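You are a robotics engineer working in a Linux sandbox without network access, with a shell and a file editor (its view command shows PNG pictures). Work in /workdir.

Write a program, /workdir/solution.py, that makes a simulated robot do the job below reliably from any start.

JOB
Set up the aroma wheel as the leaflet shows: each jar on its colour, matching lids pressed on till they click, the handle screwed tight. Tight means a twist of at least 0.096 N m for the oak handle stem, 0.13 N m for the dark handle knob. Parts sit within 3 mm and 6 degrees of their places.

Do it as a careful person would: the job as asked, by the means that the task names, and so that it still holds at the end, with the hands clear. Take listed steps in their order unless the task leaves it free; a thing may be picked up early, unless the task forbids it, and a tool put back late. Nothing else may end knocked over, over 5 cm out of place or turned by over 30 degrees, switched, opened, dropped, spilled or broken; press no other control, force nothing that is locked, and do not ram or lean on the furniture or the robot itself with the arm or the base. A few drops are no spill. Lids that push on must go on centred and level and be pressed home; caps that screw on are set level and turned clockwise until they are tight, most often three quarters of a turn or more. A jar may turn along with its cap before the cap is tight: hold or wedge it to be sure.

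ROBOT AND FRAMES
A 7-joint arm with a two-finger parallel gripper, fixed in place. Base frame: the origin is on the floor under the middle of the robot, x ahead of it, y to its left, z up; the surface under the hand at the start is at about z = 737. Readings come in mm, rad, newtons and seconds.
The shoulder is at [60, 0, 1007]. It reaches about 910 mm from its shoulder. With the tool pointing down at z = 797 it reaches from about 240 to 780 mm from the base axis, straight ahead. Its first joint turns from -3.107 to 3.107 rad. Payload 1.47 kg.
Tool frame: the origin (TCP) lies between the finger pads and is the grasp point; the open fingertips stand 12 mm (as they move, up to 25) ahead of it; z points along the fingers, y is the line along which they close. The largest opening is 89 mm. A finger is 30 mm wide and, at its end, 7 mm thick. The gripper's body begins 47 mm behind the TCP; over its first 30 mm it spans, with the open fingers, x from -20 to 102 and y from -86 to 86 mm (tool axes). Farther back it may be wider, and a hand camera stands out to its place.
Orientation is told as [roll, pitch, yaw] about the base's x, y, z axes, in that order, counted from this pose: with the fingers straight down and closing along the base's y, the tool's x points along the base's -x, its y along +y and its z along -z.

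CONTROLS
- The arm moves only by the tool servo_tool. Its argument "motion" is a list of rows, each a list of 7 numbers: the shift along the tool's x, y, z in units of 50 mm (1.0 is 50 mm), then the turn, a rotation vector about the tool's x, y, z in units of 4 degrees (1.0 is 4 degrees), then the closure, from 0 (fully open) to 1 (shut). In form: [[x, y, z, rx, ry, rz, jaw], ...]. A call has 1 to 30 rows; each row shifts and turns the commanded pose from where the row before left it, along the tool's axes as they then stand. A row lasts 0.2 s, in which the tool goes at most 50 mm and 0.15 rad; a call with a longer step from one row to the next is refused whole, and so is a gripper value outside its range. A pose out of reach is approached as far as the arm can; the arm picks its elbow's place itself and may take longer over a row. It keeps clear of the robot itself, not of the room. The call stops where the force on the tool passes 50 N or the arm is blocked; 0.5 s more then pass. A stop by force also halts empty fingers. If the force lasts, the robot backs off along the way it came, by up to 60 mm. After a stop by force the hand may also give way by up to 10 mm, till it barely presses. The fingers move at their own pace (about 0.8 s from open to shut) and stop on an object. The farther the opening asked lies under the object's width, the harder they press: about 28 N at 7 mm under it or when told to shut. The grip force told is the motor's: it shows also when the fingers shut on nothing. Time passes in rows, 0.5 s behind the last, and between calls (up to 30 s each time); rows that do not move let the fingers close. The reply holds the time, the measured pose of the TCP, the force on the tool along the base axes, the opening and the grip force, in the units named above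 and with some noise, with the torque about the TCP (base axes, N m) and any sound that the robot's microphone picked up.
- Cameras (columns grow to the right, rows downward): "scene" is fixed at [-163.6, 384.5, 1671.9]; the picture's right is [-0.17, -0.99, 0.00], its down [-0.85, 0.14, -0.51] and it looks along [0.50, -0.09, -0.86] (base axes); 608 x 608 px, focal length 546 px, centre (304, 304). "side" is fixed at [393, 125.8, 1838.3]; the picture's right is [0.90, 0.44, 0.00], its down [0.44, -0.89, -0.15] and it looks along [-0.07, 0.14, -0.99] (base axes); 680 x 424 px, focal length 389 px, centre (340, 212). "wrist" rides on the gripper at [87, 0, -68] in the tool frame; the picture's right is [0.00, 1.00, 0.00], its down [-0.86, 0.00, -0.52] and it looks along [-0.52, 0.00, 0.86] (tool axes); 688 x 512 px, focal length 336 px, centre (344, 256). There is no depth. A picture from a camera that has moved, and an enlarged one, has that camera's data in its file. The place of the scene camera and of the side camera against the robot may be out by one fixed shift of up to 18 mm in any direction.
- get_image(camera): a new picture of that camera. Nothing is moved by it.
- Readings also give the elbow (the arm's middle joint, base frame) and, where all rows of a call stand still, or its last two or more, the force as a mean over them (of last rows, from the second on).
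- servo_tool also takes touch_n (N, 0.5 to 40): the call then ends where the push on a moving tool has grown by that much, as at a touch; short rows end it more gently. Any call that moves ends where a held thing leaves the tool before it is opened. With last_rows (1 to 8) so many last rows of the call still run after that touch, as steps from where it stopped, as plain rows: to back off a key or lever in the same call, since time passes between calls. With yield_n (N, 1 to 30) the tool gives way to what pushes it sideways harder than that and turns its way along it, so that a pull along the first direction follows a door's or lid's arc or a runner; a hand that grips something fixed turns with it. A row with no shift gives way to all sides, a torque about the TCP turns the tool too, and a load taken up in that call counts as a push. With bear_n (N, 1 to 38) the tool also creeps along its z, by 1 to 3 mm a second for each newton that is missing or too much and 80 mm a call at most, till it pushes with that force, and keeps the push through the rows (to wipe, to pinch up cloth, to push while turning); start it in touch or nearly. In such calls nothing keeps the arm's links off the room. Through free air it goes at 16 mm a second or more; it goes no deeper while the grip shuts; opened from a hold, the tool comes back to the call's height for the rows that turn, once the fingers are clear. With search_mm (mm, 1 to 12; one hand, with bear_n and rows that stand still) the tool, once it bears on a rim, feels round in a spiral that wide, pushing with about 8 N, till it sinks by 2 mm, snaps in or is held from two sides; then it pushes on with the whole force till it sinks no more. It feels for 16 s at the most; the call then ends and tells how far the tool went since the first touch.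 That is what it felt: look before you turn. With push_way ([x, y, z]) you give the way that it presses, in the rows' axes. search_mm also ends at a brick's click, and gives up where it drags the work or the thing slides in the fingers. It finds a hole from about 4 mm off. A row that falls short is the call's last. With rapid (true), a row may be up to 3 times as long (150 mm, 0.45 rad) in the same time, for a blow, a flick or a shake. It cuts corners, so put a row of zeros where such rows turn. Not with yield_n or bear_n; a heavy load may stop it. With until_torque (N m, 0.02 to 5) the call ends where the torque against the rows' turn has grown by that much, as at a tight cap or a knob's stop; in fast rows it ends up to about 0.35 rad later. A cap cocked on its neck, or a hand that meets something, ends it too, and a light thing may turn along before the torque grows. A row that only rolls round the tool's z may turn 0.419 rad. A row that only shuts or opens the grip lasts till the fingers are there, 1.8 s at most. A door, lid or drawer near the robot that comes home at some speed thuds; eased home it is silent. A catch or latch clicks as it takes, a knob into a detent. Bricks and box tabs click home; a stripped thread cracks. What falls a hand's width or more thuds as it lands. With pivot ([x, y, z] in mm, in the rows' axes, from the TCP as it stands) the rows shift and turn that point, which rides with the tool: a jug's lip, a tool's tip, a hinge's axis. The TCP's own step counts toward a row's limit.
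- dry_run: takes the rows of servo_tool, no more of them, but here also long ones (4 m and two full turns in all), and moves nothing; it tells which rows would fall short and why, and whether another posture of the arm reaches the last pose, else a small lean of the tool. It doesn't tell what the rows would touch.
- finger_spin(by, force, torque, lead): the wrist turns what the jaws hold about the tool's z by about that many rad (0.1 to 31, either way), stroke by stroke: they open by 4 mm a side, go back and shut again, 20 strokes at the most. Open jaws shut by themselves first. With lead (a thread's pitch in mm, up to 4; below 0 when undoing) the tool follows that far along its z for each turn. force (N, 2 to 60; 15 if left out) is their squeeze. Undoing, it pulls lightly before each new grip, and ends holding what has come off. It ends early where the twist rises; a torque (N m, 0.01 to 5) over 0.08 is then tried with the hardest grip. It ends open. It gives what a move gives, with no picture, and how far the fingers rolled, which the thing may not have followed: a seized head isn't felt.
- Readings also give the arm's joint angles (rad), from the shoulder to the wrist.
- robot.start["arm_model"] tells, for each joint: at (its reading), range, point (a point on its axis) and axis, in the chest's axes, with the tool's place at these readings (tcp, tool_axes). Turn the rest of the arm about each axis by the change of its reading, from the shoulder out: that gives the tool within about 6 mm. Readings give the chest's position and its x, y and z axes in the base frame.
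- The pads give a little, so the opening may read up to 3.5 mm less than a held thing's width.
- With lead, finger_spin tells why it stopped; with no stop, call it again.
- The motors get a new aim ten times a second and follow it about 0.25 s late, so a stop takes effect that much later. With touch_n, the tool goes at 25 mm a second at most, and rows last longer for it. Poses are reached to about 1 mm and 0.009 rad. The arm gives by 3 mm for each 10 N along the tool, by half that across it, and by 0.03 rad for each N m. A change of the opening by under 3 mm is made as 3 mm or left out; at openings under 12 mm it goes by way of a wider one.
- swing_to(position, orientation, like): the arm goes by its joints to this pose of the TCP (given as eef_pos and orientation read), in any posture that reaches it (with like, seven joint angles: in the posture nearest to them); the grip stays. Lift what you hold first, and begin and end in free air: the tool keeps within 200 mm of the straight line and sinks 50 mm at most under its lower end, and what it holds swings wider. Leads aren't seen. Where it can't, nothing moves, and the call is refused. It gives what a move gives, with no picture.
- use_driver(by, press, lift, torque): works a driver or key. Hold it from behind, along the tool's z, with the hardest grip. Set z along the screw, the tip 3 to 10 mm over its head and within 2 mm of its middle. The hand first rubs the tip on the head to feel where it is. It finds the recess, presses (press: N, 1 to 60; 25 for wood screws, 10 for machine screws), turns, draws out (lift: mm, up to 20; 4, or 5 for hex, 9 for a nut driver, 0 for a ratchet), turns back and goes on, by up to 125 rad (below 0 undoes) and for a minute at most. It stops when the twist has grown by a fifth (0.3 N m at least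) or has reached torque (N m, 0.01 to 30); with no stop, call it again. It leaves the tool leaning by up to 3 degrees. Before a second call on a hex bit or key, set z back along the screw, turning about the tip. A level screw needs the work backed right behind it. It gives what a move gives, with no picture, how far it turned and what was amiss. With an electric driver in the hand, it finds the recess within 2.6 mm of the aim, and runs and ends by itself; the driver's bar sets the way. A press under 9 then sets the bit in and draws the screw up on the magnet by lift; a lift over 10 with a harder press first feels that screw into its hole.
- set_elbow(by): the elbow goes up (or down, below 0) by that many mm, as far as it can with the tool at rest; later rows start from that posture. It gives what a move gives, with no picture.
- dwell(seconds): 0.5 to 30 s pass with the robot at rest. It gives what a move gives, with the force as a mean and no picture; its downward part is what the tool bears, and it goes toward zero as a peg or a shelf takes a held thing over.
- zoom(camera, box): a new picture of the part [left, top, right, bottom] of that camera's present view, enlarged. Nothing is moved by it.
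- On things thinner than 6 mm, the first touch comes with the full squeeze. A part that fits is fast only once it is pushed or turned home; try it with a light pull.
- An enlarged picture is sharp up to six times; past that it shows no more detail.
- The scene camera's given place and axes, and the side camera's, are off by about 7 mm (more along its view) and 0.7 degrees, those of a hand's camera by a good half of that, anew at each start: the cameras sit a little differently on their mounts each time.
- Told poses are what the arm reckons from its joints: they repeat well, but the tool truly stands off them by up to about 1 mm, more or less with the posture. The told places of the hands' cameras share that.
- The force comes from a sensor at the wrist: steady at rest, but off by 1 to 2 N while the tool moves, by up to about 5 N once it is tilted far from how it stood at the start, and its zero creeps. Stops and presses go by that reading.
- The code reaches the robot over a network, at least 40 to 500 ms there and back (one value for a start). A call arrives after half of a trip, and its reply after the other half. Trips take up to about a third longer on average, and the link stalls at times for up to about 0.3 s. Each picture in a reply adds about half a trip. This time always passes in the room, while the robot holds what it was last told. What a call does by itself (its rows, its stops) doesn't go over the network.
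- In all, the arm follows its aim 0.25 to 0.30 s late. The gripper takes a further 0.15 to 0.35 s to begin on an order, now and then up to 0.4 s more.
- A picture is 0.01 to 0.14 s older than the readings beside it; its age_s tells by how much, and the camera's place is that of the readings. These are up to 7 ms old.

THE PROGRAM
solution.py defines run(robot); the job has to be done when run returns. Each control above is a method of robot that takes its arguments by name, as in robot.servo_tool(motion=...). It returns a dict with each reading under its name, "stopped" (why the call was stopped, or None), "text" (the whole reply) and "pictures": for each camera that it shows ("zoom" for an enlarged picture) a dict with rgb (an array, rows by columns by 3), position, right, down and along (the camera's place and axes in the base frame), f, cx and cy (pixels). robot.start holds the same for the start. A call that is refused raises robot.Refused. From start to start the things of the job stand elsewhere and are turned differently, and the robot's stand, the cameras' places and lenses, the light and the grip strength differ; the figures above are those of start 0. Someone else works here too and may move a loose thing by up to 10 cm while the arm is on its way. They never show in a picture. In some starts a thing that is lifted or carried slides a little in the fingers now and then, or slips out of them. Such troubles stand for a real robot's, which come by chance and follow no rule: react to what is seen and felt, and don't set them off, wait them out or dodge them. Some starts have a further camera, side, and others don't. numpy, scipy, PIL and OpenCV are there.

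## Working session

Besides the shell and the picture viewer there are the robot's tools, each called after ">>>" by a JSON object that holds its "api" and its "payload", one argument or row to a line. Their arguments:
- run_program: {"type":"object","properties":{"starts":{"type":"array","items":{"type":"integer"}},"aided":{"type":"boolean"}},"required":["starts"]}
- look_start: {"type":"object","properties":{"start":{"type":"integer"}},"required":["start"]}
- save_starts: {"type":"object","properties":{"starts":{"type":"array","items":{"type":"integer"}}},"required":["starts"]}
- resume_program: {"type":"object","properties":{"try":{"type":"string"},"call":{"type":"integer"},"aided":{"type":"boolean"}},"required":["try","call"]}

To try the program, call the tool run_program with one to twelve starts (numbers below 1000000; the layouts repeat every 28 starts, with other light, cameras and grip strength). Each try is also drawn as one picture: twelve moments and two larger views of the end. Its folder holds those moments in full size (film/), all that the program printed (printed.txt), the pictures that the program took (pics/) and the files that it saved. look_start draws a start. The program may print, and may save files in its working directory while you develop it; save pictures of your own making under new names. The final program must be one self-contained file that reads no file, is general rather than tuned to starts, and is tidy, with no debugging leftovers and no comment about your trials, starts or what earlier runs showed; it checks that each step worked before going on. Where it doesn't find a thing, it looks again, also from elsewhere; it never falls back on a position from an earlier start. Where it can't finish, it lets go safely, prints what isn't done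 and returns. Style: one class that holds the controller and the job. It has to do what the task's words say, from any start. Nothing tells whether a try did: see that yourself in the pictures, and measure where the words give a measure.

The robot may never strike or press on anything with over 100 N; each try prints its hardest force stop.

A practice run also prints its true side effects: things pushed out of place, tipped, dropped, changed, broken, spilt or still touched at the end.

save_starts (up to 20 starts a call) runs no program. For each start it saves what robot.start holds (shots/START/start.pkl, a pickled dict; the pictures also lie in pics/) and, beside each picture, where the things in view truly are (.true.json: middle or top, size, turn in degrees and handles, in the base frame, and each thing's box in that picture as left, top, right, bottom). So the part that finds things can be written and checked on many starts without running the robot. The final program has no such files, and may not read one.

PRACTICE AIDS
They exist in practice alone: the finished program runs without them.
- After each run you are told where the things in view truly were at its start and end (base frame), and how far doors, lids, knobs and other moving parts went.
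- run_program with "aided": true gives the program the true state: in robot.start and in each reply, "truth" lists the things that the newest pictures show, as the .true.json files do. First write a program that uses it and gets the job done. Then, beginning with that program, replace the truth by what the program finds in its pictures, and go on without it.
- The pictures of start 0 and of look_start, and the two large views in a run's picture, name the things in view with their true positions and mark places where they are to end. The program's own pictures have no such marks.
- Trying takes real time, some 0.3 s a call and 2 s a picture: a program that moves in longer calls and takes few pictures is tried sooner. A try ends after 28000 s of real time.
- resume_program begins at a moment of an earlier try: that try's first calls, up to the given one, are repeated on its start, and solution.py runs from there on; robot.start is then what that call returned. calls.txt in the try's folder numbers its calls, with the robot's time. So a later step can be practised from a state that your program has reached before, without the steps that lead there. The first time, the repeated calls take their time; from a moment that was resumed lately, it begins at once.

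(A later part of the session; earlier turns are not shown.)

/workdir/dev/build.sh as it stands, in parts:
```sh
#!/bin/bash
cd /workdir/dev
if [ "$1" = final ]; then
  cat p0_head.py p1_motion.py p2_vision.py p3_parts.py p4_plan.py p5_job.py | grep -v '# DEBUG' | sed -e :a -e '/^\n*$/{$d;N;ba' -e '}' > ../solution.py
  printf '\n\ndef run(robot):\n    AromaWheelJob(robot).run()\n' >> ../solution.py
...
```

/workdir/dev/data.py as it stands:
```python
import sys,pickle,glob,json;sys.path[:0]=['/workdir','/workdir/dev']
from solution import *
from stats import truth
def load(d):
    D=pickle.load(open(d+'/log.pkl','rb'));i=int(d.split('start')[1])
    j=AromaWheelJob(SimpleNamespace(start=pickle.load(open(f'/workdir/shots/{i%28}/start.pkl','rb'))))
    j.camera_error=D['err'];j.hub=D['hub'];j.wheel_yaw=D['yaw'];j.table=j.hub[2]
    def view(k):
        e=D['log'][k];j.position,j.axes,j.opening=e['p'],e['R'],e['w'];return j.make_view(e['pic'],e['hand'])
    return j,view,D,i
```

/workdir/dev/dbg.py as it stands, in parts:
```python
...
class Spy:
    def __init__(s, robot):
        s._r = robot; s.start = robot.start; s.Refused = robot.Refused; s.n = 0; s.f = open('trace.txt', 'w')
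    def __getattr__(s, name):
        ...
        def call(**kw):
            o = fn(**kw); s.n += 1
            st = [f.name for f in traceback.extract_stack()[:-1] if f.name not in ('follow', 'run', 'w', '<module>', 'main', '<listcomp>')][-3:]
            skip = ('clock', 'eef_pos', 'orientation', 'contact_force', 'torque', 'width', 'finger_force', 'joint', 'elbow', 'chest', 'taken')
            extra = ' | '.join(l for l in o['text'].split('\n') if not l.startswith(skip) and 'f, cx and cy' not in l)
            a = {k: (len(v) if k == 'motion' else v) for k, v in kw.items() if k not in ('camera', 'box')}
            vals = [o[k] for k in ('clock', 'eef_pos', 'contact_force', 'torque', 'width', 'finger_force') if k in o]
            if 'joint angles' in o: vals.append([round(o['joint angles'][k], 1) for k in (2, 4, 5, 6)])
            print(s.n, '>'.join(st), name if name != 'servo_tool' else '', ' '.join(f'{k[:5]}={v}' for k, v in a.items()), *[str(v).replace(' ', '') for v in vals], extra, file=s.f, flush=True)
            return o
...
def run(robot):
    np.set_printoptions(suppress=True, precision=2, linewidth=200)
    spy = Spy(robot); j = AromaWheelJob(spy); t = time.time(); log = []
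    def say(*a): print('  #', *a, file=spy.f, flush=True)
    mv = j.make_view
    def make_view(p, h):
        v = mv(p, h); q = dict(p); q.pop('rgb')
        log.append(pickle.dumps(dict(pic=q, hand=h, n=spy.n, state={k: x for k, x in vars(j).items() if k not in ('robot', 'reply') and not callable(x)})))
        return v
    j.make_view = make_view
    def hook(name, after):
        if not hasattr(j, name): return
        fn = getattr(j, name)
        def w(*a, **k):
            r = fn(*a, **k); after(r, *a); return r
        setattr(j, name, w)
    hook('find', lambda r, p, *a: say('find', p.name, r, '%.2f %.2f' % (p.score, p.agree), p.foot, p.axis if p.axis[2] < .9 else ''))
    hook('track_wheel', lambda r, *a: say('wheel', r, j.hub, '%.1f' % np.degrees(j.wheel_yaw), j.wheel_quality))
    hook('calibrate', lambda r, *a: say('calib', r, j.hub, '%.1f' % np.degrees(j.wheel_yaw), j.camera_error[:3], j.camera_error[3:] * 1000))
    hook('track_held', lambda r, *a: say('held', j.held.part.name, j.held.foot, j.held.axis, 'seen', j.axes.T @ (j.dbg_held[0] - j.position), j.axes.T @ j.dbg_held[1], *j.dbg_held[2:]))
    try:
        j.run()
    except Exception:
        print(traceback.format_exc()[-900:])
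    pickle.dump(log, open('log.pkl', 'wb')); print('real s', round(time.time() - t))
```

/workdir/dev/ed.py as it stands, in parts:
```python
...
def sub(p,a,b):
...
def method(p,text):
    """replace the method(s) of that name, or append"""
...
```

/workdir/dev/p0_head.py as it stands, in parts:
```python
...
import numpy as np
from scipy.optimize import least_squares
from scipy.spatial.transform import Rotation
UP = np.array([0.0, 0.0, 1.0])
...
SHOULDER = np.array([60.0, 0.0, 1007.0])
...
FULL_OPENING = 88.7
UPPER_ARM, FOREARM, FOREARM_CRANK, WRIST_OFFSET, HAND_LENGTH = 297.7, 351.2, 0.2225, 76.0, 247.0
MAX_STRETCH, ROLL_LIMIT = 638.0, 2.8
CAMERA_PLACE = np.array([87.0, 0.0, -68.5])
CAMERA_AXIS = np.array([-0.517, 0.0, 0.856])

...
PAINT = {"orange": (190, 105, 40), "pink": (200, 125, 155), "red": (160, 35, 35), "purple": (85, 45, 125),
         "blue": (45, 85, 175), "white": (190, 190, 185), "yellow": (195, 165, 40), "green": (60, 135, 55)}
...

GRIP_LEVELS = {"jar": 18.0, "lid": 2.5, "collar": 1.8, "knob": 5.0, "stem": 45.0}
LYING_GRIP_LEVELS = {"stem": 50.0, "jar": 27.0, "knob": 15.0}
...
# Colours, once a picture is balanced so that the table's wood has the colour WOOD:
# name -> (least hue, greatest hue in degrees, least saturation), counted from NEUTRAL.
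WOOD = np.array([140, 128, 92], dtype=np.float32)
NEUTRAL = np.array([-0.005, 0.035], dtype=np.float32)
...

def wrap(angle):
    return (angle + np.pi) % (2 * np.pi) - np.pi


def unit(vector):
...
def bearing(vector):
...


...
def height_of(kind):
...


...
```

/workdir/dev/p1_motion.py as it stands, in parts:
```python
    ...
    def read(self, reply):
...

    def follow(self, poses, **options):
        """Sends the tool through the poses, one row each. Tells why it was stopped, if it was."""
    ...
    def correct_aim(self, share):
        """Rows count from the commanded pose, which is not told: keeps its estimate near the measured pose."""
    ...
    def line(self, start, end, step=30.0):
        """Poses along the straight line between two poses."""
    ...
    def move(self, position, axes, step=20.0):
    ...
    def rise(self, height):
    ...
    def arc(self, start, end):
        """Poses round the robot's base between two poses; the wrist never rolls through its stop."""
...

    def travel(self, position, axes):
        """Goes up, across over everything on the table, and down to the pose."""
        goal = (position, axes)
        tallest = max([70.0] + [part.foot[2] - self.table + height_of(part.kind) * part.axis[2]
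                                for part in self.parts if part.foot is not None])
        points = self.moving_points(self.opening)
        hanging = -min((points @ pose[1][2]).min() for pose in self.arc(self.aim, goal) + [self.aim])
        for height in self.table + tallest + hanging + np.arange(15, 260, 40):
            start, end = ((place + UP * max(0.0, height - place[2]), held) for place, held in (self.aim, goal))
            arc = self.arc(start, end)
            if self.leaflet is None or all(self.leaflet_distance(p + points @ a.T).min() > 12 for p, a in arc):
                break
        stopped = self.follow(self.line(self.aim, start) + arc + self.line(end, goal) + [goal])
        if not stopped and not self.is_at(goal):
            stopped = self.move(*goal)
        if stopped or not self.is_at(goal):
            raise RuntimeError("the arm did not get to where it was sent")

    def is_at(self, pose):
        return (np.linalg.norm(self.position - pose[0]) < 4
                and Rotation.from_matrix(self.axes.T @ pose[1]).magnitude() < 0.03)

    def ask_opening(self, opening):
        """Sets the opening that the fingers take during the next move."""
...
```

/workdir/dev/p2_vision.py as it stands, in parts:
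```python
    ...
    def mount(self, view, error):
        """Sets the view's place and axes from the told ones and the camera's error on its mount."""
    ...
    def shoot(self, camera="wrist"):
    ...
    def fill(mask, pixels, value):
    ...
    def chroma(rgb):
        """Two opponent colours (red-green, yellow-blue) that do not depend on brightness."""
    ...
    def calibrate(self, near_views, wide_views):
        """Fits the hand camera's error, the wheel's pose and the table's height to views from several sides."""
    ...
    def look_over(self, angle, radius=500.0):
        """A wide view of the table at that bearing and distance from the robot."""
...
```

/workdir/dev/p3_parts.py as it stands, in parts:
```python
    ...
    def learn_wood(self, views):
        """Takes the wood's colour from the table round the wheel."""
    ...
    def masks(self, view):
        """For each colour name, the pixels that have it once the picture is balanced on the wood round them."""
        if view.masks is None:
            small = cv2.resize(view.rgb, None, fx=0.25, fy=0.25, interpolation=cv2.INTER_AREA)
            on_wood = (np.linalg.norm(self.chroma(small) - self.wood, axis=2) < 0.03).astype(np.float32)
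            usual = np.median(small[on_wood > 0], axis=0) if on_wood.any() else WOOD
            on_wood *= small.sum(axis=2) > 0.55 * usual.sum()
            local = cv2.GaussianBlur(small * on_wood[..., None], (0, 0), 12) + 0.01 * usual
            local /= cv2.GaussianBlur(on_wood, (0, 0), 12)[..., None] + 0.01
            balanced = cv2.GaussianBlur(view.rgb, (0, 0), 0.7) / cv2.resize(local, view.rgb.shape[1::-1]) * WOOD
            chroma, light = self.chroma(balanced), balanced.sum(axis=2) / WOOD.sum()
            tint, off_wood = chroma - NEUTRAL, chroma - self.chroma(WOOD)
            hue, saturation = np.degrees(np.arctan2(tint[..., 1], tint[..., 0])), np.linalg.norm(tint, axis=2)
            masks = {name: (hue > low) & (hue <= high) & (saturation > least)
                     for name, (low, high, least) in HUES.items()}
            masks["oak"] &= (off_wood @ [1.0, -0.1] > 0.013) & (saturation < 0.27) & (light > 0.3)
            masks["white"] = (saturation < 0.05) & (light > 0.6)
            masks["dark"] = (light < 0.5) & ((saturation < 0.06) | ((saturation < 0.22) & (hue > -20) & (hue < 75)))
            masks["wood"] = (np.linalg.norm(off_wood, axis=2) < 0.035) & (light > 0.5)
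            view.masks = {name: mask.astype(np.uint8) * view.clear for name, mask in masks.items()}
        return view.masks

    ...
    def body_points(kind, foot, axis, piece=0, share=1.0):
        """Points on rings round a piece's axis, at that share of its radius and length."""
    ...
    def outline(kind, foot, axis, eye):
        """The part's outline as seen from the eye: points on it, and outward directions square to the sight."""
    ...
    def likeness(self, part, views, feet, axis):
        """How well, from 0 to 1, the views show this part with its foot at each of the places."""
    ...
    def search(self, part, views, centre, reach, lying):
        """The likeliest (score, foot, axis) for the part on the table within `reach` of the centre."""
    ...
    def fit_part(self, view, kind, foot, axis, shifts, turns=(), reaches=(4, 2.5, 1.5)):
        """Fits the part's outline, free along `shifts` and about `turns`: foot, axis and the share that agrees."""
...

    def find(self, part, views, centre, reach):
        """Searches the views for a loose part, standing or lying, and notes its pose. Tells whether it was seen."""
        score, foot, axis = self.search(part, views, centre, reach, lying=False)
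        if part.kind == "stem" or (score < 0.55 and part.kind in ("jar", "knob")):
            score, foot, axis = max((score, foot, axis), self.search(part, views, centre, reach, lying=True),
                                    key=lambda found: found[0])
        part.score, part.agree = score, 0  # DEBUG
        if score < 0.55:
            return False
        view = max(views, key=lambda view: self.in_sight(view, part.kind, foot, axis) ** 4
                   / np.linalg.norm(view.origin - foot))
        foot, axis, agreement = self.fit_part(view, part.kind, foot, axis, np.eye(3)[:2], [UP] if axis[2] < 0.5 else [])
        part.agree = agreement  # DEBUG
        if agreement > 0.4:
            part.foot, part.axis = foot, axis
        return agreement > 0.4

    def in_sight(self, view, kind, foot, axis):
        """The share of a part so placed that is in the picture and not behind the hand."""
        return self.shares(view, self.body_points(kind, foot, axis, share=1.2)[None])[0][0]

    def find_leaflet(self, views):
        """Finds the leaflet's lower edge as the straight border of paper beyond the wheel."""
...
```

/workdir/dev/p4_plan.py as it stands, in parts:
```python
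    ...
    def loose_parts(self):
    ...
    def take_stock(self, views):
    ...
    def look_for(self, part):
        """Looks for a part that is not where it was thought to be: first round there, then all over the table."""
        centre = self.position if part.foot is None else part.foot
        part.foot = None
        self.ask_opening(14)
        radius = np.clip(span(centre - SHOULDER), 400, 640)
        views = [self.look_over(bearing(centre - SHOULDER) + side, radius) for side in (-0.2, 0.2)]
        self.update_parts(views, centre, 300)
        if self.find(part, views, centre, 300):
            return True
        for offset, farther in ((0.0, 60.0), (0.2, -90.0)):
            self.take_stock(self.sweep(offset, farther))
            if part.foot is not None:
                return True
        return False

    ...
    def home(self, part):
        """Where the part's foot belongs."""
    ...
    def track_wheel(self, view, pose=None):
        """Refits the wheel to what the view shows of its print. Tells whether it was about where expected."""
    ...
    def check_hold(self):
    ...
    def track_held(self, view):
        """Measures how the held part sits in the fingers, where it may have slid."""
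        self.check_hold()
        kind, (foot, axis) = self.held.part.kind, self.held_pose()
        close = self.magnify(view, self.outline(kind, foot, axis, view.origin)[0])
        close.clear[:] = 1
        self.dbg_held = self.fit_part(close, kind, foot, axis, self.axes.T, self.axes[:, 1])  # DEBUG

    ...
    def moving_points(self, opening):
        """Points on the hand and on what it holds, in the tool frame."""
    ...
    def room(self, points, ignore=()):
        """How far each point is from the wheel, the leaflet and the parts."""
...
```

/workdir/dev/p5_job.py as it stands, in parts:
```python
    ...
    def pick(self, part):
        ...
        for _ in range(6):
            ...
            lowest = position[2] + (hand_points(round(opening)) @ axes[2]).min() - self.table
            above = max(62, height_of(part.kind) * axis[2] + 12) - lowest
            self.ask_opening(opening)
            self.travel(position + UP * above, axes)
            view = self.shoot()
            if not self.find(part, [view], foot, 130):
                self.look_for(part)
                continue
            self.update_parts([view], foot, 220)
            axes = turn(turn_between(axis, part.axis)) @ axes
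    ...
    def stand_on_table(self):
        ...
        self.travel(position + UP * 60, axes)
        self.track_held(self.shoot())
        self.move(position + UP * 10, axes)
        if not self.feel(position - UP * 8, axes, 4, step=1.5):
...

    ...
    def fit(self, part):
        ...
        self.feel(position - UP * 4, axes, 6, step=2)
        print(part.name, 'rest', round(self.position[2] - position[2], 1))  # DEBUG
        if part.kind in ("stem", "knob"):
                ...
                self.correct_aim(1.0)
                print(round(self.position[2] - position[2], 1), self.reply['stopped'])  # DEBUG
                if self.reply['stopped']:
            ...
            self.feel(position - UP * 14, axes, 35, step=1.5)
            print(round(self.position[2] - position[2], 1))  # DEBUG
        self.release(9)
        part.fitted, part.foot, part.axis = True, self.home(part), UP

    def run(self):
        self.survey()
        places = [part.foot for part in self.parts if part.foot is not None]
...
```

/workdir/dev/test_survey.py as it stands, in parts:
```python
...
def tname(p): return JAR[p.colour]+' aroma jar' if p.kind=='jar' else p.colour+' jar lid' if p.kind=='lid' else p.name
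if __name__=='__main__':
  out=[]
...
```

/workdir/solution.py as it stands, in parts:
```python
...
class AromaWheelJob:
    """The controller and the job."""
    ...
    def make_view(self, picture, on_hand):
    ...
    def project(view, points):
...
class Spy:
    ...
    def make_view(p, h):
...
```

View /workdir/runs/008_start2/film.png

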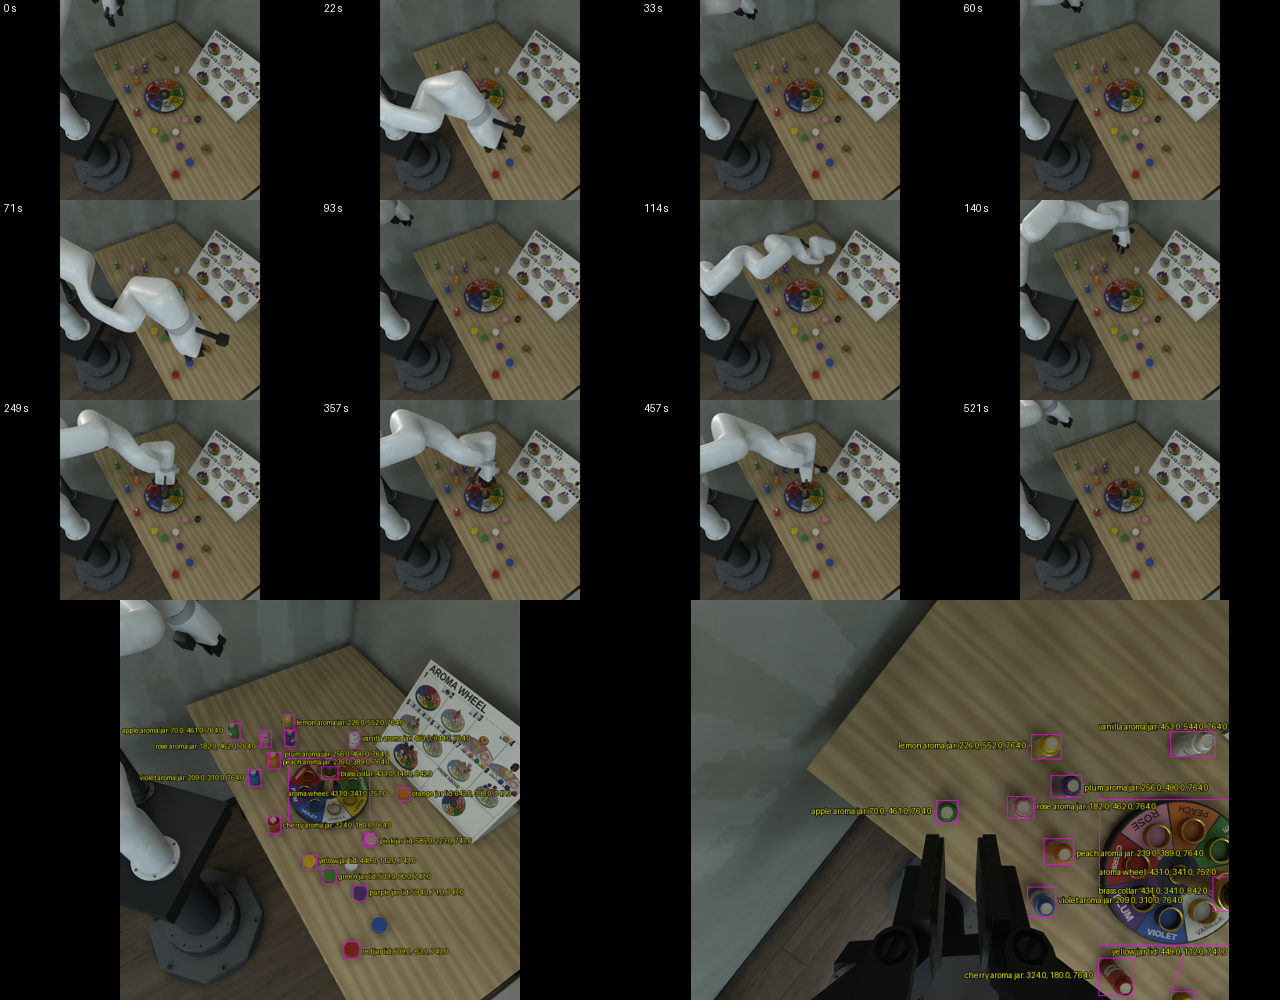

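```bash
cd /workdir/runs/008_start2 && ls pics | tr '\n' ' '; cat ../../dev/mont.py; python3 ../../dev/mont.py /tmp/m.png 3 520 pics/103_wrist.png pics/057_zoom.png pics/069_zoom.png pics/083_zoom.png pics/095_zoom.png pics/094_wrist.png; grep -E '^(73|100) ' trace.txt
```

```text
000_scene.json 000_scene.png 000_side.json 000_side.png 000_wrist.json 000_wrist.png 002_wrist.json 002_wrist.png 005_wrist.json 005_wrist.png 007_wrist.json 007_wrist.png 010_wrist.json 010_wrist.png 012_wrist.json 012_wrist.png 015_wrist.json 015_wrist.png 017_wrist.json 017_wrist.png 020_wrist.json 020_wrist.png 022_wrist.json 022_wrist.png 025_wrist.json 025_wrist.png 028_wrist.json 028_wrist.png 030_wrist.json 030_wrist.png 033_wrist.json 033_wrist.png 035_wrist.json 035_wrist.png 038_wrist.json 038_wrist.png 040_wrist.json 040_wrist.png 043_wrist.json 043_wrist.png 045_wrist.json 045_wrist.png 048_wrist.json 048_wrist.png 051_wrist.json 051_wrist.png 053_wrist.json 053_wrist.png 056_wrist.json 056_wrist.png 058_wrist.json 058_wrist.png 061_wrist.json 061_wrist.png 064_wrist.json 064_wrist.png 072_wrist.json 072_wrist.png 073_zoom.json 073_zoom.png 079_wrist.json 079_wrist.png 086_wrist.json 086_wrist.png 087_zoom.json 087_zoom.png 096_wrist.json 096_wrist.png 103_wrist.json 103_wrist.png 104_zoom.json 104_zoom.png 109_wrist.json 109_wrist.png 116_wrist.json 116_wrist.png 117_zoom.json 117_zoom.png 128_wrist.json 128_wrist.png 130_wrist.json 130_wrist.png 132_wrist.json 132_wrist.png 134_wrist.json 134_wrist.png 136_wrist.json 136_wrist.png 138_wrist.json 138_wrist.png 141_wrist.json 141_wrist.png 143_wrist.json 143_wrist.png 145_wrist.json 145_wrist.png 147_wrist.json 147_wrist.png 149_wrist.json 149_wrist.png 151_wrist.json 151_wrist.png 153_wrist.json 153_wrist.png 155_wrist.json 155_wrist.png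 158_wrist.json 158_wrist.png 160_wrist.json 160_wrist.png 162_wrist.json 162_wrist.png 164_wrist.json 164_wrist.png import sys,cv2,numpy as np
out,cols,w=sys.argv[1],int(sys.argv[2]),int(sys.argv[3])
ims=[]
for f in sys.argv[4:]:
    im=cv2.imread(f); im=cv2.resize(im,(w,int(im.shape[0]*w/im.shape[1])),interpolation=cv2.INTER_AREA if w<im.shape[1] else cv2.INTER_CUBIC)
    cv2.putText(im,f.split('/')[-1][:-4],(4,14),0,.5,(0,0,255),1); ims.append(im)
h=max(i.shape[0] for i in ims)
ims=[np.pad(i,((0,h-i.shape[0]),(0,0),(0,0))) for i in ims]
while len(ims)%cols: ims.append(ims[0]*0)
cv2.imwrite(out,np.vstack([np.hstack(ims[i:i+cols]) for i in range(0,len(ims),cols)]))
73 _run_module_as_main>_run_code>fit finger_spin by=25 force=20 torqu=0.12480000000000001 lead=1.25 248.7 [431.2,340.2,837.1] [-0.2,-0.5,-1.0] [0.07,-0.03,0.01] 36.3 0.1 [-0.5,0.2,0.8,1.9] mean force: [-0.1, -0.47, -0.9] | fingers rolled: 5.201 | strokes: 4 | stopped: the twist at the wrist rose to the torque asked for
100 _run_module_as_main>_run_code>fit finger_spin by=25 force=20 torqu=0.169 lead=1.25 457.4 [431.3,340.5,879.5] [-0.1,-0.5,-1.3] [0.06,-0.02,0.01] 47.7 0.1 [0.3,-0.1,0.9,0.4] mean force: [-0.21, -0.52, -1.29] | fingers rolled: 3.752 | strokes: 4 | stopped: the twist at the wrist rose to the torque asked for[ WARN:0@0.028] global loadsave.cpp:275 findDecoder imread_('pics/057_zoom.png'): can't open/read file: check file path/integrity
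Traceback (most recent call last):
  File "/workdir/runs/008_start2/../../dev/mont.py", line 5, in <module>
    im=cv2.imread(f); im=cv2.resize(im,(w,int(im.shape[0]*w/im.shape[1])),interpolation=cv2.INTER_AREA if w<im.shape[1] else cv2.INTER_CUBIC)
                                              ^^^^^^^^
AttributeError: 'NoneType' object has no attribute 'shape'
```

View /tmp/m.png

```text
The path /tmp/m.png does not exist. Please provide a valid path.
```

```bash
cd /workdir/runs/008_start2 && head -12 calls.txt | cut -c1-150; sed -n '68,74p;100,103p' calls.txt | cut -c1-150; ls; 
cat > /workdir/dev/rl.py <<'E'
"""run log loader: R=Run(dir); j,v=R.at(n) gives job state + view for my call number n"""
import sys,pickle,glob,os;sys.path[:0]=['/workdir','/workdir/dev']
from solution import *
np.set_printoptions(suppress=True,precision=2,linewidth=200)
class Run:
    def __init__(s,d):
        if not os.path.isdir(d): d=glob.glob('/workdir/runs/'+d+'*')[0]
        s.d=d;s.log=[pickle.loads(x) for x in pickle.load(open(d+'/log.pkl','rb'))]
        files=[f for f in sorted(glob.glob(d+'/pics/*.png'),key=lambda f:int(os.path.basename(f).split('_')[0])) if not os.path.basename(f).startswith('000')]
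        es=[e for e in s.log if e['n']>0]
        s.e={e['n']:dict(e,file=f) for e,f in zip(es,files[len(files)-len(es):])}
    def at(s,n):
        e=s.e[n];j=AromaWheelJob.__new__(AromaWheelJob);j.__dict__.update(pickle.loads(pickle.dumps(e['state'])))
        return j,j.make_view(dict(e['pic'],rgb=cv2.imread(e['file'])[...,::-1]),e['hand'])
def draw(v,j,items,scale=1):
    im=cv2.resize(np.clip(v.rgb[...,::-1]*1.25,0,255).astype(np.uint8),None,fx=scale,fy=scale,interpolation=cv2.INTER_CUBIC)
    for pts,c in items:
        for p in j.project(v,pts): cv2.circle(im,tuple(np.round((p+.5)*scale-.5).astype(int).tolist()),1,c,-1)
    return im
def tile(ims,cols,w,out='/tmp/m.png'):
    ims=[cv2.resize(i,(w,int(i.shape[0]*w/i.shape[1])),interpolation=cv2.INTER_AREA) for i in ims]
    while len(ims)%cols: ims.append(ims[0][:1]*0)
    rows=[]
    for k in range(0,len(ims),cols):
        h=max(i.shape[0] for i in ims[k:k+cols]);rows.append(np.hstack([np.pad(i,((0,h-i.shape[0]),(0,0),(0,0))) for i in ims[k:k+cols]]))
    cv2.imwrite(out,np.vstack(rows))
if __name__=='__main__':
    R=Run(sys.argv[1]);ims=[]
    for n in sys.argv[4:]:
        im=np.clip(cv2.imread(R.e[int(n)]['file'])*1.25,0,255).astype(np.uint8);cv2.putText(im,n,(4,24),0,.9,(0,0,255),2);ims.append(im)
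    tile(ims,int(sys.argv[2]),int(sys.argv[3]))
E
cd /workdir; python3 dev/rl.py 008 3 500 103 57 69 83 95 94
```

```text
1 4.1 s servo_tool
2 4.2 s get_image
3 6.4 s servo_tool
4 6.6 s get_image
5 9.8 s servo_tool
6 9.9 s get_image
7 12.8 s servo_tool
8 13.0 s get_image
9 17.1 s servo_tool
10 17.3 s get_image
11 21.9 s servo_tool
12 22.0 s get_image
68 143.2 s get_image
69 143.4 s zoom
70 144.8 s servo_tool
71 147.3 s servo_tool
72 212.0 s finger_spin
73 248.7 s finger_spin
74 249.6 s servo_tool
100 457.4 s finger_spin
101 458.6 s servo_tool
102 462.5 s servo_tool
103 462.6 s get_image
calls.txt
film
film.png
log.pkl
pics
printed.txt
solution.py
trace.txt
```

View /tmp/m.png

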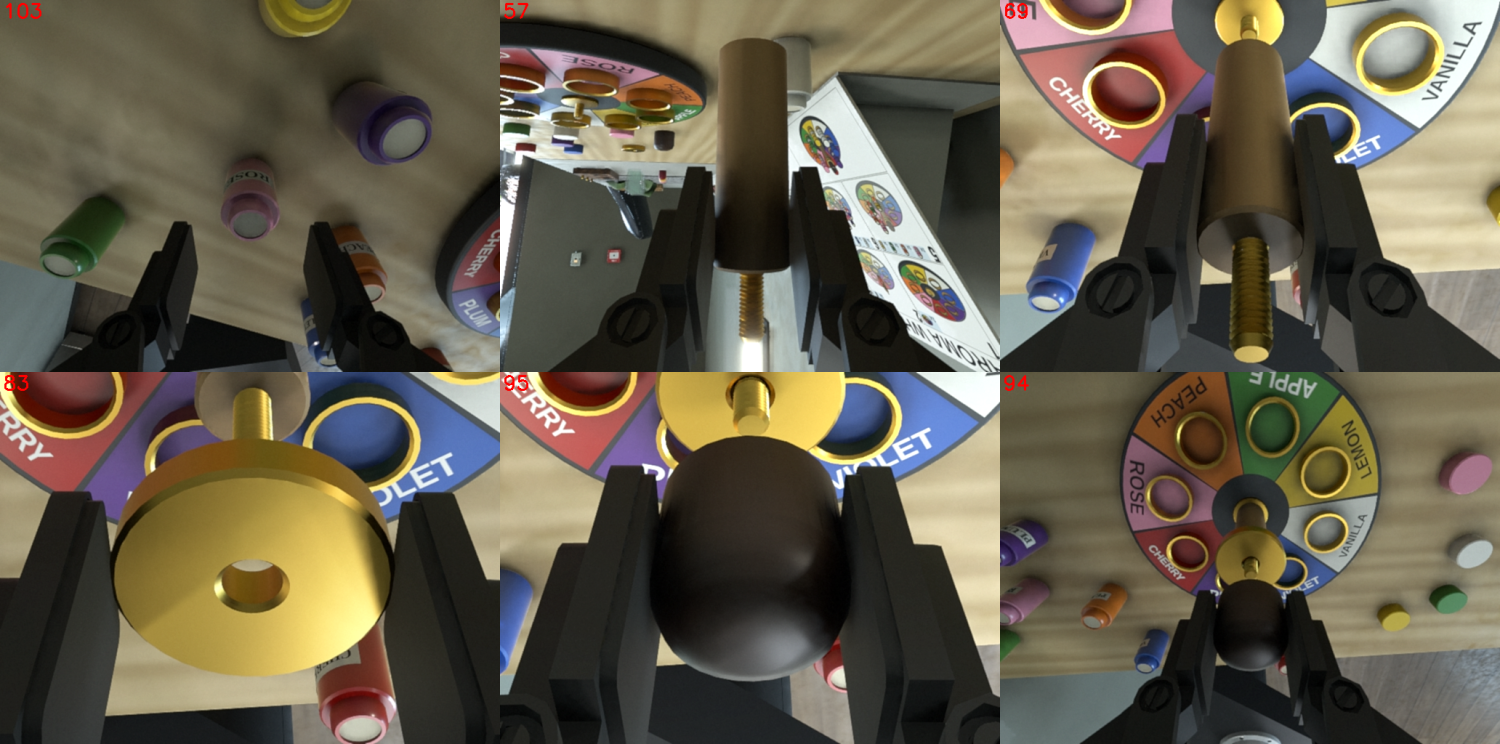

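```bash
cd /workdir; cat > /tmp/b.py <<'E'
import sys;sys.path.insert(0,'dev')
from rl import *
R=Run('008');ims=[]
def crop(im,c,r,s=1): 
    c=np.round(c*s).astype(int);r=r*s;return cv2.getRectSubPix(im,(2*r,2*r),tuple(map(float,c)))
j,v=R.at(103);p=j.parts[3];m=j.masks(v);c=j.project(v,p.foot+UP*25)
ims+=[crop(draw(v,j,[(j.outline('jar',p.foot,UP,v.origin)[0],(0,255,0))],3),c,80,3),crop(np.dstack([m['white'],m['wood'],m['pink']])*255,c,80)]
print(j.fit_part(v,'jar',p.foot,UP,np.eye(3)[:2]))
jj=j
f=np.array([650.2,246.3,740.17]);p=j.parts[2]
for n in (12,14,16,18,20):
    j,v=R.at(n);jj.mount(v,jj.camera_error);s=jj.in_sight(v,'knob',f,UP)
    if s>.5:
        m=jj.masks(v);sc,ft,_=jj.search(p,[v],f,60,False);r=jj.fit_part(v,'knob',ft,UP,np.eye(3)[:2]);print(n,s,sc,ft,r)
        c=j.project(v,f+UP*15);ims+=[crop(draw(v,j,[(j.outline('knob',r[0],UP,v.origin)[0],(0,255,0))],6),c,30,6),crop(np.dstack([m['white'],m['wood'],m['dark']])*255,c,30)]
tile(ims,4,300)
E
python3 /tmp/b.py
```

```text
(array([182.6 , 463.17, 740.17]), array([0., 0., 1.]), np.float64(0.6710526315789473))
12 1.0 0.9405549681811913 [650.2  246.3  740.17] (array([649.71, 245.47, 740.17]), array([0., 0., 1.]), np.float64(1.0))
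14 1.0 0.9744968944770003 [650.2  246.3  740.17] (array([649.75, 246.11, 740.17]), array([0., 0., 1.]), np.float64(0.9655172413793104))
16 1.0 0.9066798288438705 [647.7  248.8  740.17] (array([649.17, 246.19, 740.17]), array([0., 0., 1.]), np.float64(1.0))
```

View /tmp/m.png

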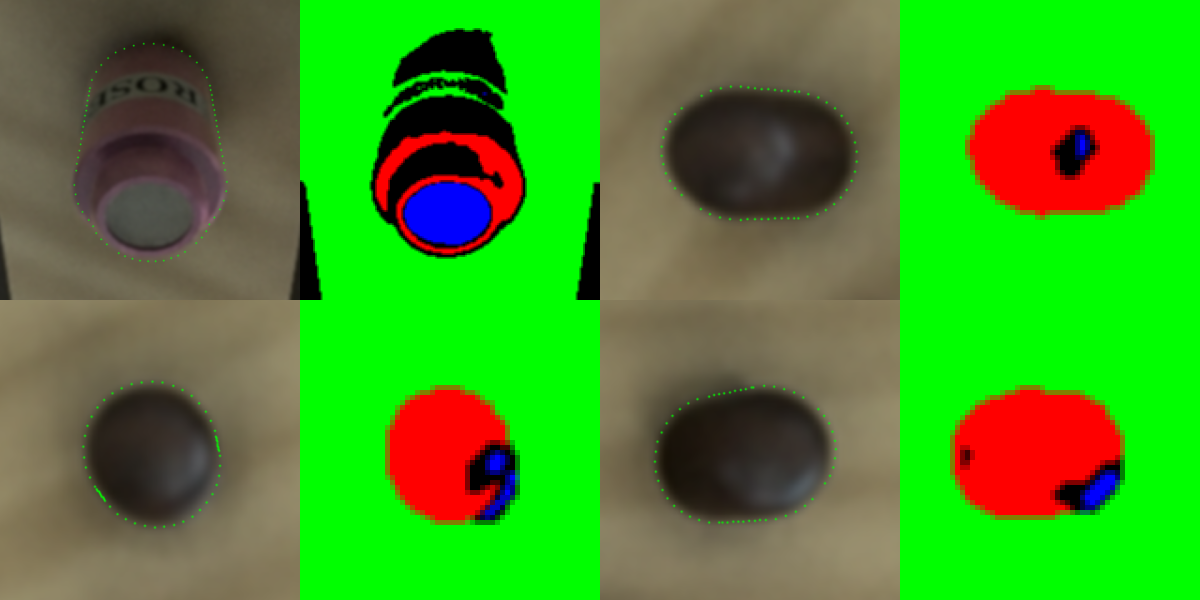

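```bash
cd /workdir; cat > /tmp/c.py <<'E'
import sys;sys.path.insert(0,'dev')
from rl import *
import data
def hs(self,view):
    small = cv2.resize(view.rgb, None, fx=0.25, fy=0.25, interpolation=cv2.INTER_AREA)
    on_wood = (np.linalg.norm(self.chroma(small) - self.wood, axis=2) < 0.03).astype(np.float32)
    usual = np.median(small[on_wood > 0], axis=0) if on_wood.any() else WOOD
    on_wood *= small.sum(axis=2) > 0.55 * usual.sum()
    local = cv2.GaussianBlur(small * on_wood[..., None], (0, 0), 12) + 0.01 * usual
    local /= cv2.GaussianBlur(on_wood, (0, 0), 12)[..., None] + 0.01
    balanced = cv2.GaussianBlur(view.rgb, (0, 0), 0.7) / cv2.resize(local, view.rgb.shape[1::-1]) * WOOD
    return np.dstack([self.chroma(balanced)-NEUTRAL, balanced.sum(axis=2) / WOOD.sum()])
P={}
def add(j,views):
    for v in views:
        H=hs(j,v)
        for p in j.parts:
            if p.foot is None or j.in_sight(v,p.kind,p.foot,p.axis)<1: continue
            m=np.zeros(H.shape[:2],np.uint8);j.fill(m,j.project(v,j.body_points(p.kind,p.foot,p.axis,share=.75)),1)
            x=H[m>0];P.setdefault(p.colour,[]).append(x[np.random.choice(len(x),40)])
for d in sorted(glob.glob('runs/006_*')):
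    j,view,D,i=data.load(d);N=[view(k) for k in range(-9,-5)];V=[view(k) for k in range(-5,0)];j.calibrate(N,V);j.learn_wood(N);j.find_leaflet(V);j.take_stock(V);add(j,N+V)
R=Run('008')
for n in (50,62,76,88,103,68):
    j,v=R.at(n);add(j,[v,v,v])
im=np.full((900,1000,3),255,np.uint8);f=lambda x,y:(int(350+x*1300),int(600-y*1300))
for s in (.1,.2,.3,.4): cv2.circle(im,f(0,0),int(s*1300),(180,180,180),1)
for a in range(0,360,15): cv2.line(im,f(0,0),f(np.cos(np.radians(a)),np.sin(np.radians(a))),(220,220,220),1)
C=dict(PAINT,oak=(120,70,0),brass=(0,200,200),dark=(0,0,0),white=(150,150,150),pink=(255,100,220))
for c,x in P.items():
    for a,b,l in np.vstack(x): cv2.circle(im,f(a,b),0 if c not in('pink','red') else 1,C[c][::-1],-1)
cv2.imwrite('/tmp/m.png',im)
for c,x in P.items(): print(c,np.percentile(np.vstack(x)[:,2],[5,25,50,75,95]))
E
python3 /tmp/c.py
```

```text
brass [0.39 0.55 0.65 0.8  1.38]
dark [0.18 0.26 0.34 0.45 0.6 ]
orange [0.42 0.7  0.88 0.93 1.26]
yellow [0.46 0.85 1.03 1.1  1.29]
white [0.74 1.17 1.45 1.52 1.63]
purple [0.3  0.54 0.67 0.73 1.26]
blue [0.43 0.68 0.76 0.86 1.36]
pink [0.62 1.02 1.21 1.29 1.47]
green [0.3  0.55 0.65 0.74 1.25]
red [0.32 0.52 0.62 0.69 1.25]
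oak [0.38 0.67 0.78 0.91 1.14]
```

View /tmp/m.png

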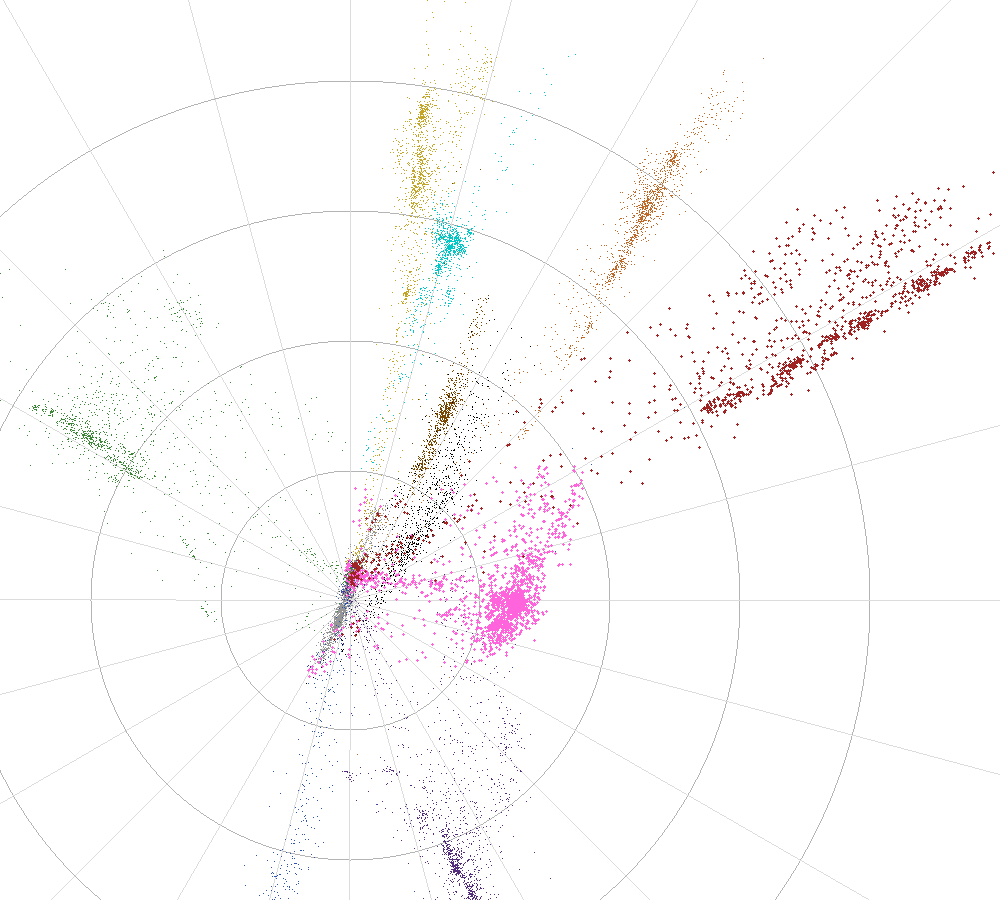

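```bash
cd /workdir/dev && python3 - <<'E'
from ed import *
s=open('p0_head.py').read()
a=s.index('# name -> (least hue');b=s.index('\n\n\ndef wrap')
s=s[:a]+'''# name -> (least and greatest hue in degrees, least and greatest saturation), counted from NEUTRAL.
WOOD = np.array([140, 128, 92], dtype=np.float32)
NEUTRAL = np.array([-0.005, 0.035], dtype=np.float32)
HUES = {"pink": (-27, 42, 0.07, 0.225), "red": (14, 43, 0.21, 1), "orange": (43, 63, 0.22, 1),
        "yellow": (70, 100, 0.18, 1), "green": (108, 175, 0.09, 1), "blue": (-135, -86, 0.07, 1),
        "purple": (-86, -24, 0.07, 1), "brass": (60, 90, 0.18, 1), "oak": (45, 72, 0.07, 0.27)}'''+s[b:]
s=s.replace('"jar": 18.0, "lid": 2.5','"jar": 20.0, "lid": 2.5').replace('MAX_STRETCH, ROLL_LIMIT = 638.0, 2.8\n','MAX_STRETCH, ROLL_LIMIT = 638.0, 2.8\nCRUISE_HEIGHT, CRUISE_ROOM = 68.0, 17.0\n')
s=s.replace('from scipy.optimize','from scipy.ndimage import maximum_filter1d\nfrom scipy.optimize')
open('p0_head.py','w').write(s)
sub('p3_parts.py','''(saturation > least)
                     for name, (low, high, least) in''','''(saturation > least) & (saturation < most)
                     for name, (low, high, least, most) in''')
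sub('p3_parts.py',' & (saturation < 0.27) & (light > 0.3)',' & (light > 0.3)')
method('p3_parts.py','''
    def find(self, part, views, centre, reach):
        """Searches the views for a loose part, standing or lying, and notes its pose. Tells whether it was seen."""
        score, foot, axis = self.search(part, views, centre, reach, lying=False)
        if part.kind == "stem" or (score < 0.55 and part.kind in ("jar", "knob")):
            score, foot, axis = max((score, foot, axis), self.search(part, views, centre, reach, lying=True),
                                    key=lambda found: found[0])
        part.score, part.agree = score, 0  # DEBUG
        if score < 0.5:
            return False
        views = sorted(views, key=lambda view: -self.in_sight(view, part.kind, foot, axis) ** 4
                       / np.linalg.norm(view.origin - foot))
        turns = [UP] if axis[2] < 0.5 else []
        foot, axis, agreement = max((self.fit_part(view, part.kind, foot, axis, np.eye(3)[:2], turns)
                                     for view in views[:3]), key=lambda fit: fit[2])
        part.agree = agreement  # DEBUG
        if agreement > 0.4:
            part.foot, part.axis = foot, axis
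        return agreement > 0.4
''')
method('p1_motion.py','''
    def travel(self, position, axes):
        """Goes up, across as low as the things on the table allow, and down to the pose."""
        goal = (position, axes)
        points = self.moving_points(max(self.opening, FULL_OPENING * (1 - self.closure)))
        course = [self.aim] + self.arc(self.aim, goal)
        heights = []
        for place, turned in course:
            cloud = place + points @ turned.T
            lift = max(0.0, self.table + CRUISE_HEIGHT - cloud[:, 2].min())
            while self.leaflet and self.room(cloud + UP * lift).min() < CRUISE_ROOM:
                lift += 10
            heights.append(place[2] + lift)
        course = [(np.r_[place[:2], height], turned)
                  for (place, turned), height in zip(course, maximum_filter1d(heights, 3))]
        corners = [self.aim] + course[:1] + course + course[-1:] + [goal]
        stopped = self.follow([pose for leg in zip(corners, corners[1:]) for pose in self.line(*leg, step=45)])
        if not stopped and not self.is_at(goal):
            stopped = self.move(*goal)
        if stopped or not self.is_at(goal):
            raise RuntimeError("the arm did not get to where it was sent")
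''')
sub('p1_motion.py','''    def is_at(''','''    def raise_elbow(self):
        """Brings the elbow back up once it has wandered to one side."""
        if abs(self.reply["joint angles"][2]) > 0.5:
            self.read(self.robot.set_elbow(by=150))
            self.correct_aim(1.0)

    def is_at(''')
method('p4_plan.py','''
    def sweep(self, offset=0.0):
        """Wide views all along the table: a far row, then a near one."""
        self.ask_opening(14)
        ahead = bearing(self.hub - SHOULDER) + offset
        way = -1 if bearing(self.position - SHOULDER) > ahead else 1
        return ([self.look_over(ahead + way * side, 610) for side in (-0.8, -0.4, 0.0, 0.4, 0.8)]
                + [self.look_over(ahead + way * side, 440) for side in (0.6, 0.0, -0.6)])
''')
sub('p4_plan.py','''        for offset, farther in ((0.0, 60.0), (0.2, -90.0)):
            self.take_stock(self.sweep(offset, farther))''','''        for offset in (0.2, -0.2):
            self.take_stock(self.sweep(offset))''')
method('p4_plan.py','''
    def update_parts(self, views):
        """Notes the new places of those loose parts that the views no longer show in place."""
        for part in self.loose_parts():
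            if part.foot is not None and any(self.in_sight(view, part.kind, part.foot, part.axis) == 1 for view in views):
                if self.likeness(part, views, part.foot[None], part.axis)[0] < 0.3:
                    self.find(part, views, part.foot, 160)
''')
sub('p4_plan.py','self.update_parts(views, centre, 300)','self.update_parts(views)')
sub('p5_job.py','self.update_parts([view], foot, 220)','self.update_parts([view])')
sub('p5_job.py','above = max(62, height_of(part.kind) * axis[2] + 12) - lowest','above = max(CRUISE_HEIGHT, height_of(part.kind) * axis[2] + CRUISE_ROOM) - lowest')
sub('p5_job.py','''            view = self.shoot()
            if not self.find(part, [view], foot, 130):''','''            self.raise_elbow()
            view = self.shoot()
            if not self.find(part, [view], foot, 130):''')
sub('p5_job.py','''            self.check_hold()
            self.move(position + UP * above, axes)''','''            self.track_held(self.shoot())
            self.move(position + UP * above, axes)''')
sub('p5_job.py','''        part.fitted, part.foot, part.axis = True, self.home(part), UP
''','''        part.fitted, part.foot, part.axis = True, self.home(part), UP
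        self.rise(height_of(part.kind) + 20 - GRIP_LEVELS[part.kind])
        self.track_wheel(self.shoot())
''')
sub('p5_job.py',"print(part.name, 'rest', round(self.position[2] - position[2], 1))","self.say(part.name, 'rest', round(self.position[2] - position[2], 1))")
sub('p5_job.py',"print(round(self.position[2] - position[2], 1), self.reply['stopped'])","self.say('spun', round(self.position[2] - position[2], 1))")
sub('p5_job.py',"print(round(self.position[2] - position[2], 1))","self.say('pressed', round(self.position[2] - position[2], 1))")
sub('dbg.py',"    mv = j.make_view\n","    mv = j.make_view; j.say = say\n")
sub('dbg.py',"'<module>', 'main',","'<module>', '_run_code', '_run_module_as_main', 'main',")
sub('dbg.py',"o = fn(**kw); s.n += 1","o = fn(**kw); s.n += 1; s.truth = o.get('truth')")
sub('dbg.py',"s.n = 0;","s.n = 0; s.truth = None;")
sub('dbg.py',"n=spy.n,","n=spy.n, truth=spy.truth,")
sub('dbg.py',"skip = ('clock',","skip = ('mean force', 'clock',")
sub('dbg.py',"            a = {k:","            extra = extra.split('; the commanded pose now')[0].replace('the force on the tool changed by as much as was asked', 'touch') + ''.join(' | ' + x for x in extra.split('; the commanded pose now')[-1].split(' | ')[1:] if 'commanded pose now' in extra)\n            a = {k:")
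sub('dbg.py',"print(traceback.format_exc()[-900:])","say(traceback.format_exc()); print(traceback.format_exc().split('\\n')[-2][:200])")
E
./build.sh; grep -E '^71 ' ../runs/008_start2/trace.txt
```

```text
71 _run_code>fit>feel  motio=12 touch=6 147.3 [431.4,341.3,838.7] [-0.2,-0.5,-0.2] [-0.01,-0.05,0.0] 24.8 20.3 [-1.2,0.7,1.0,-0.5] stopped in row 9: the force on the tool changed by as much as was asked; the commanded pose now lies on the row's line, as far along as the tool got
```

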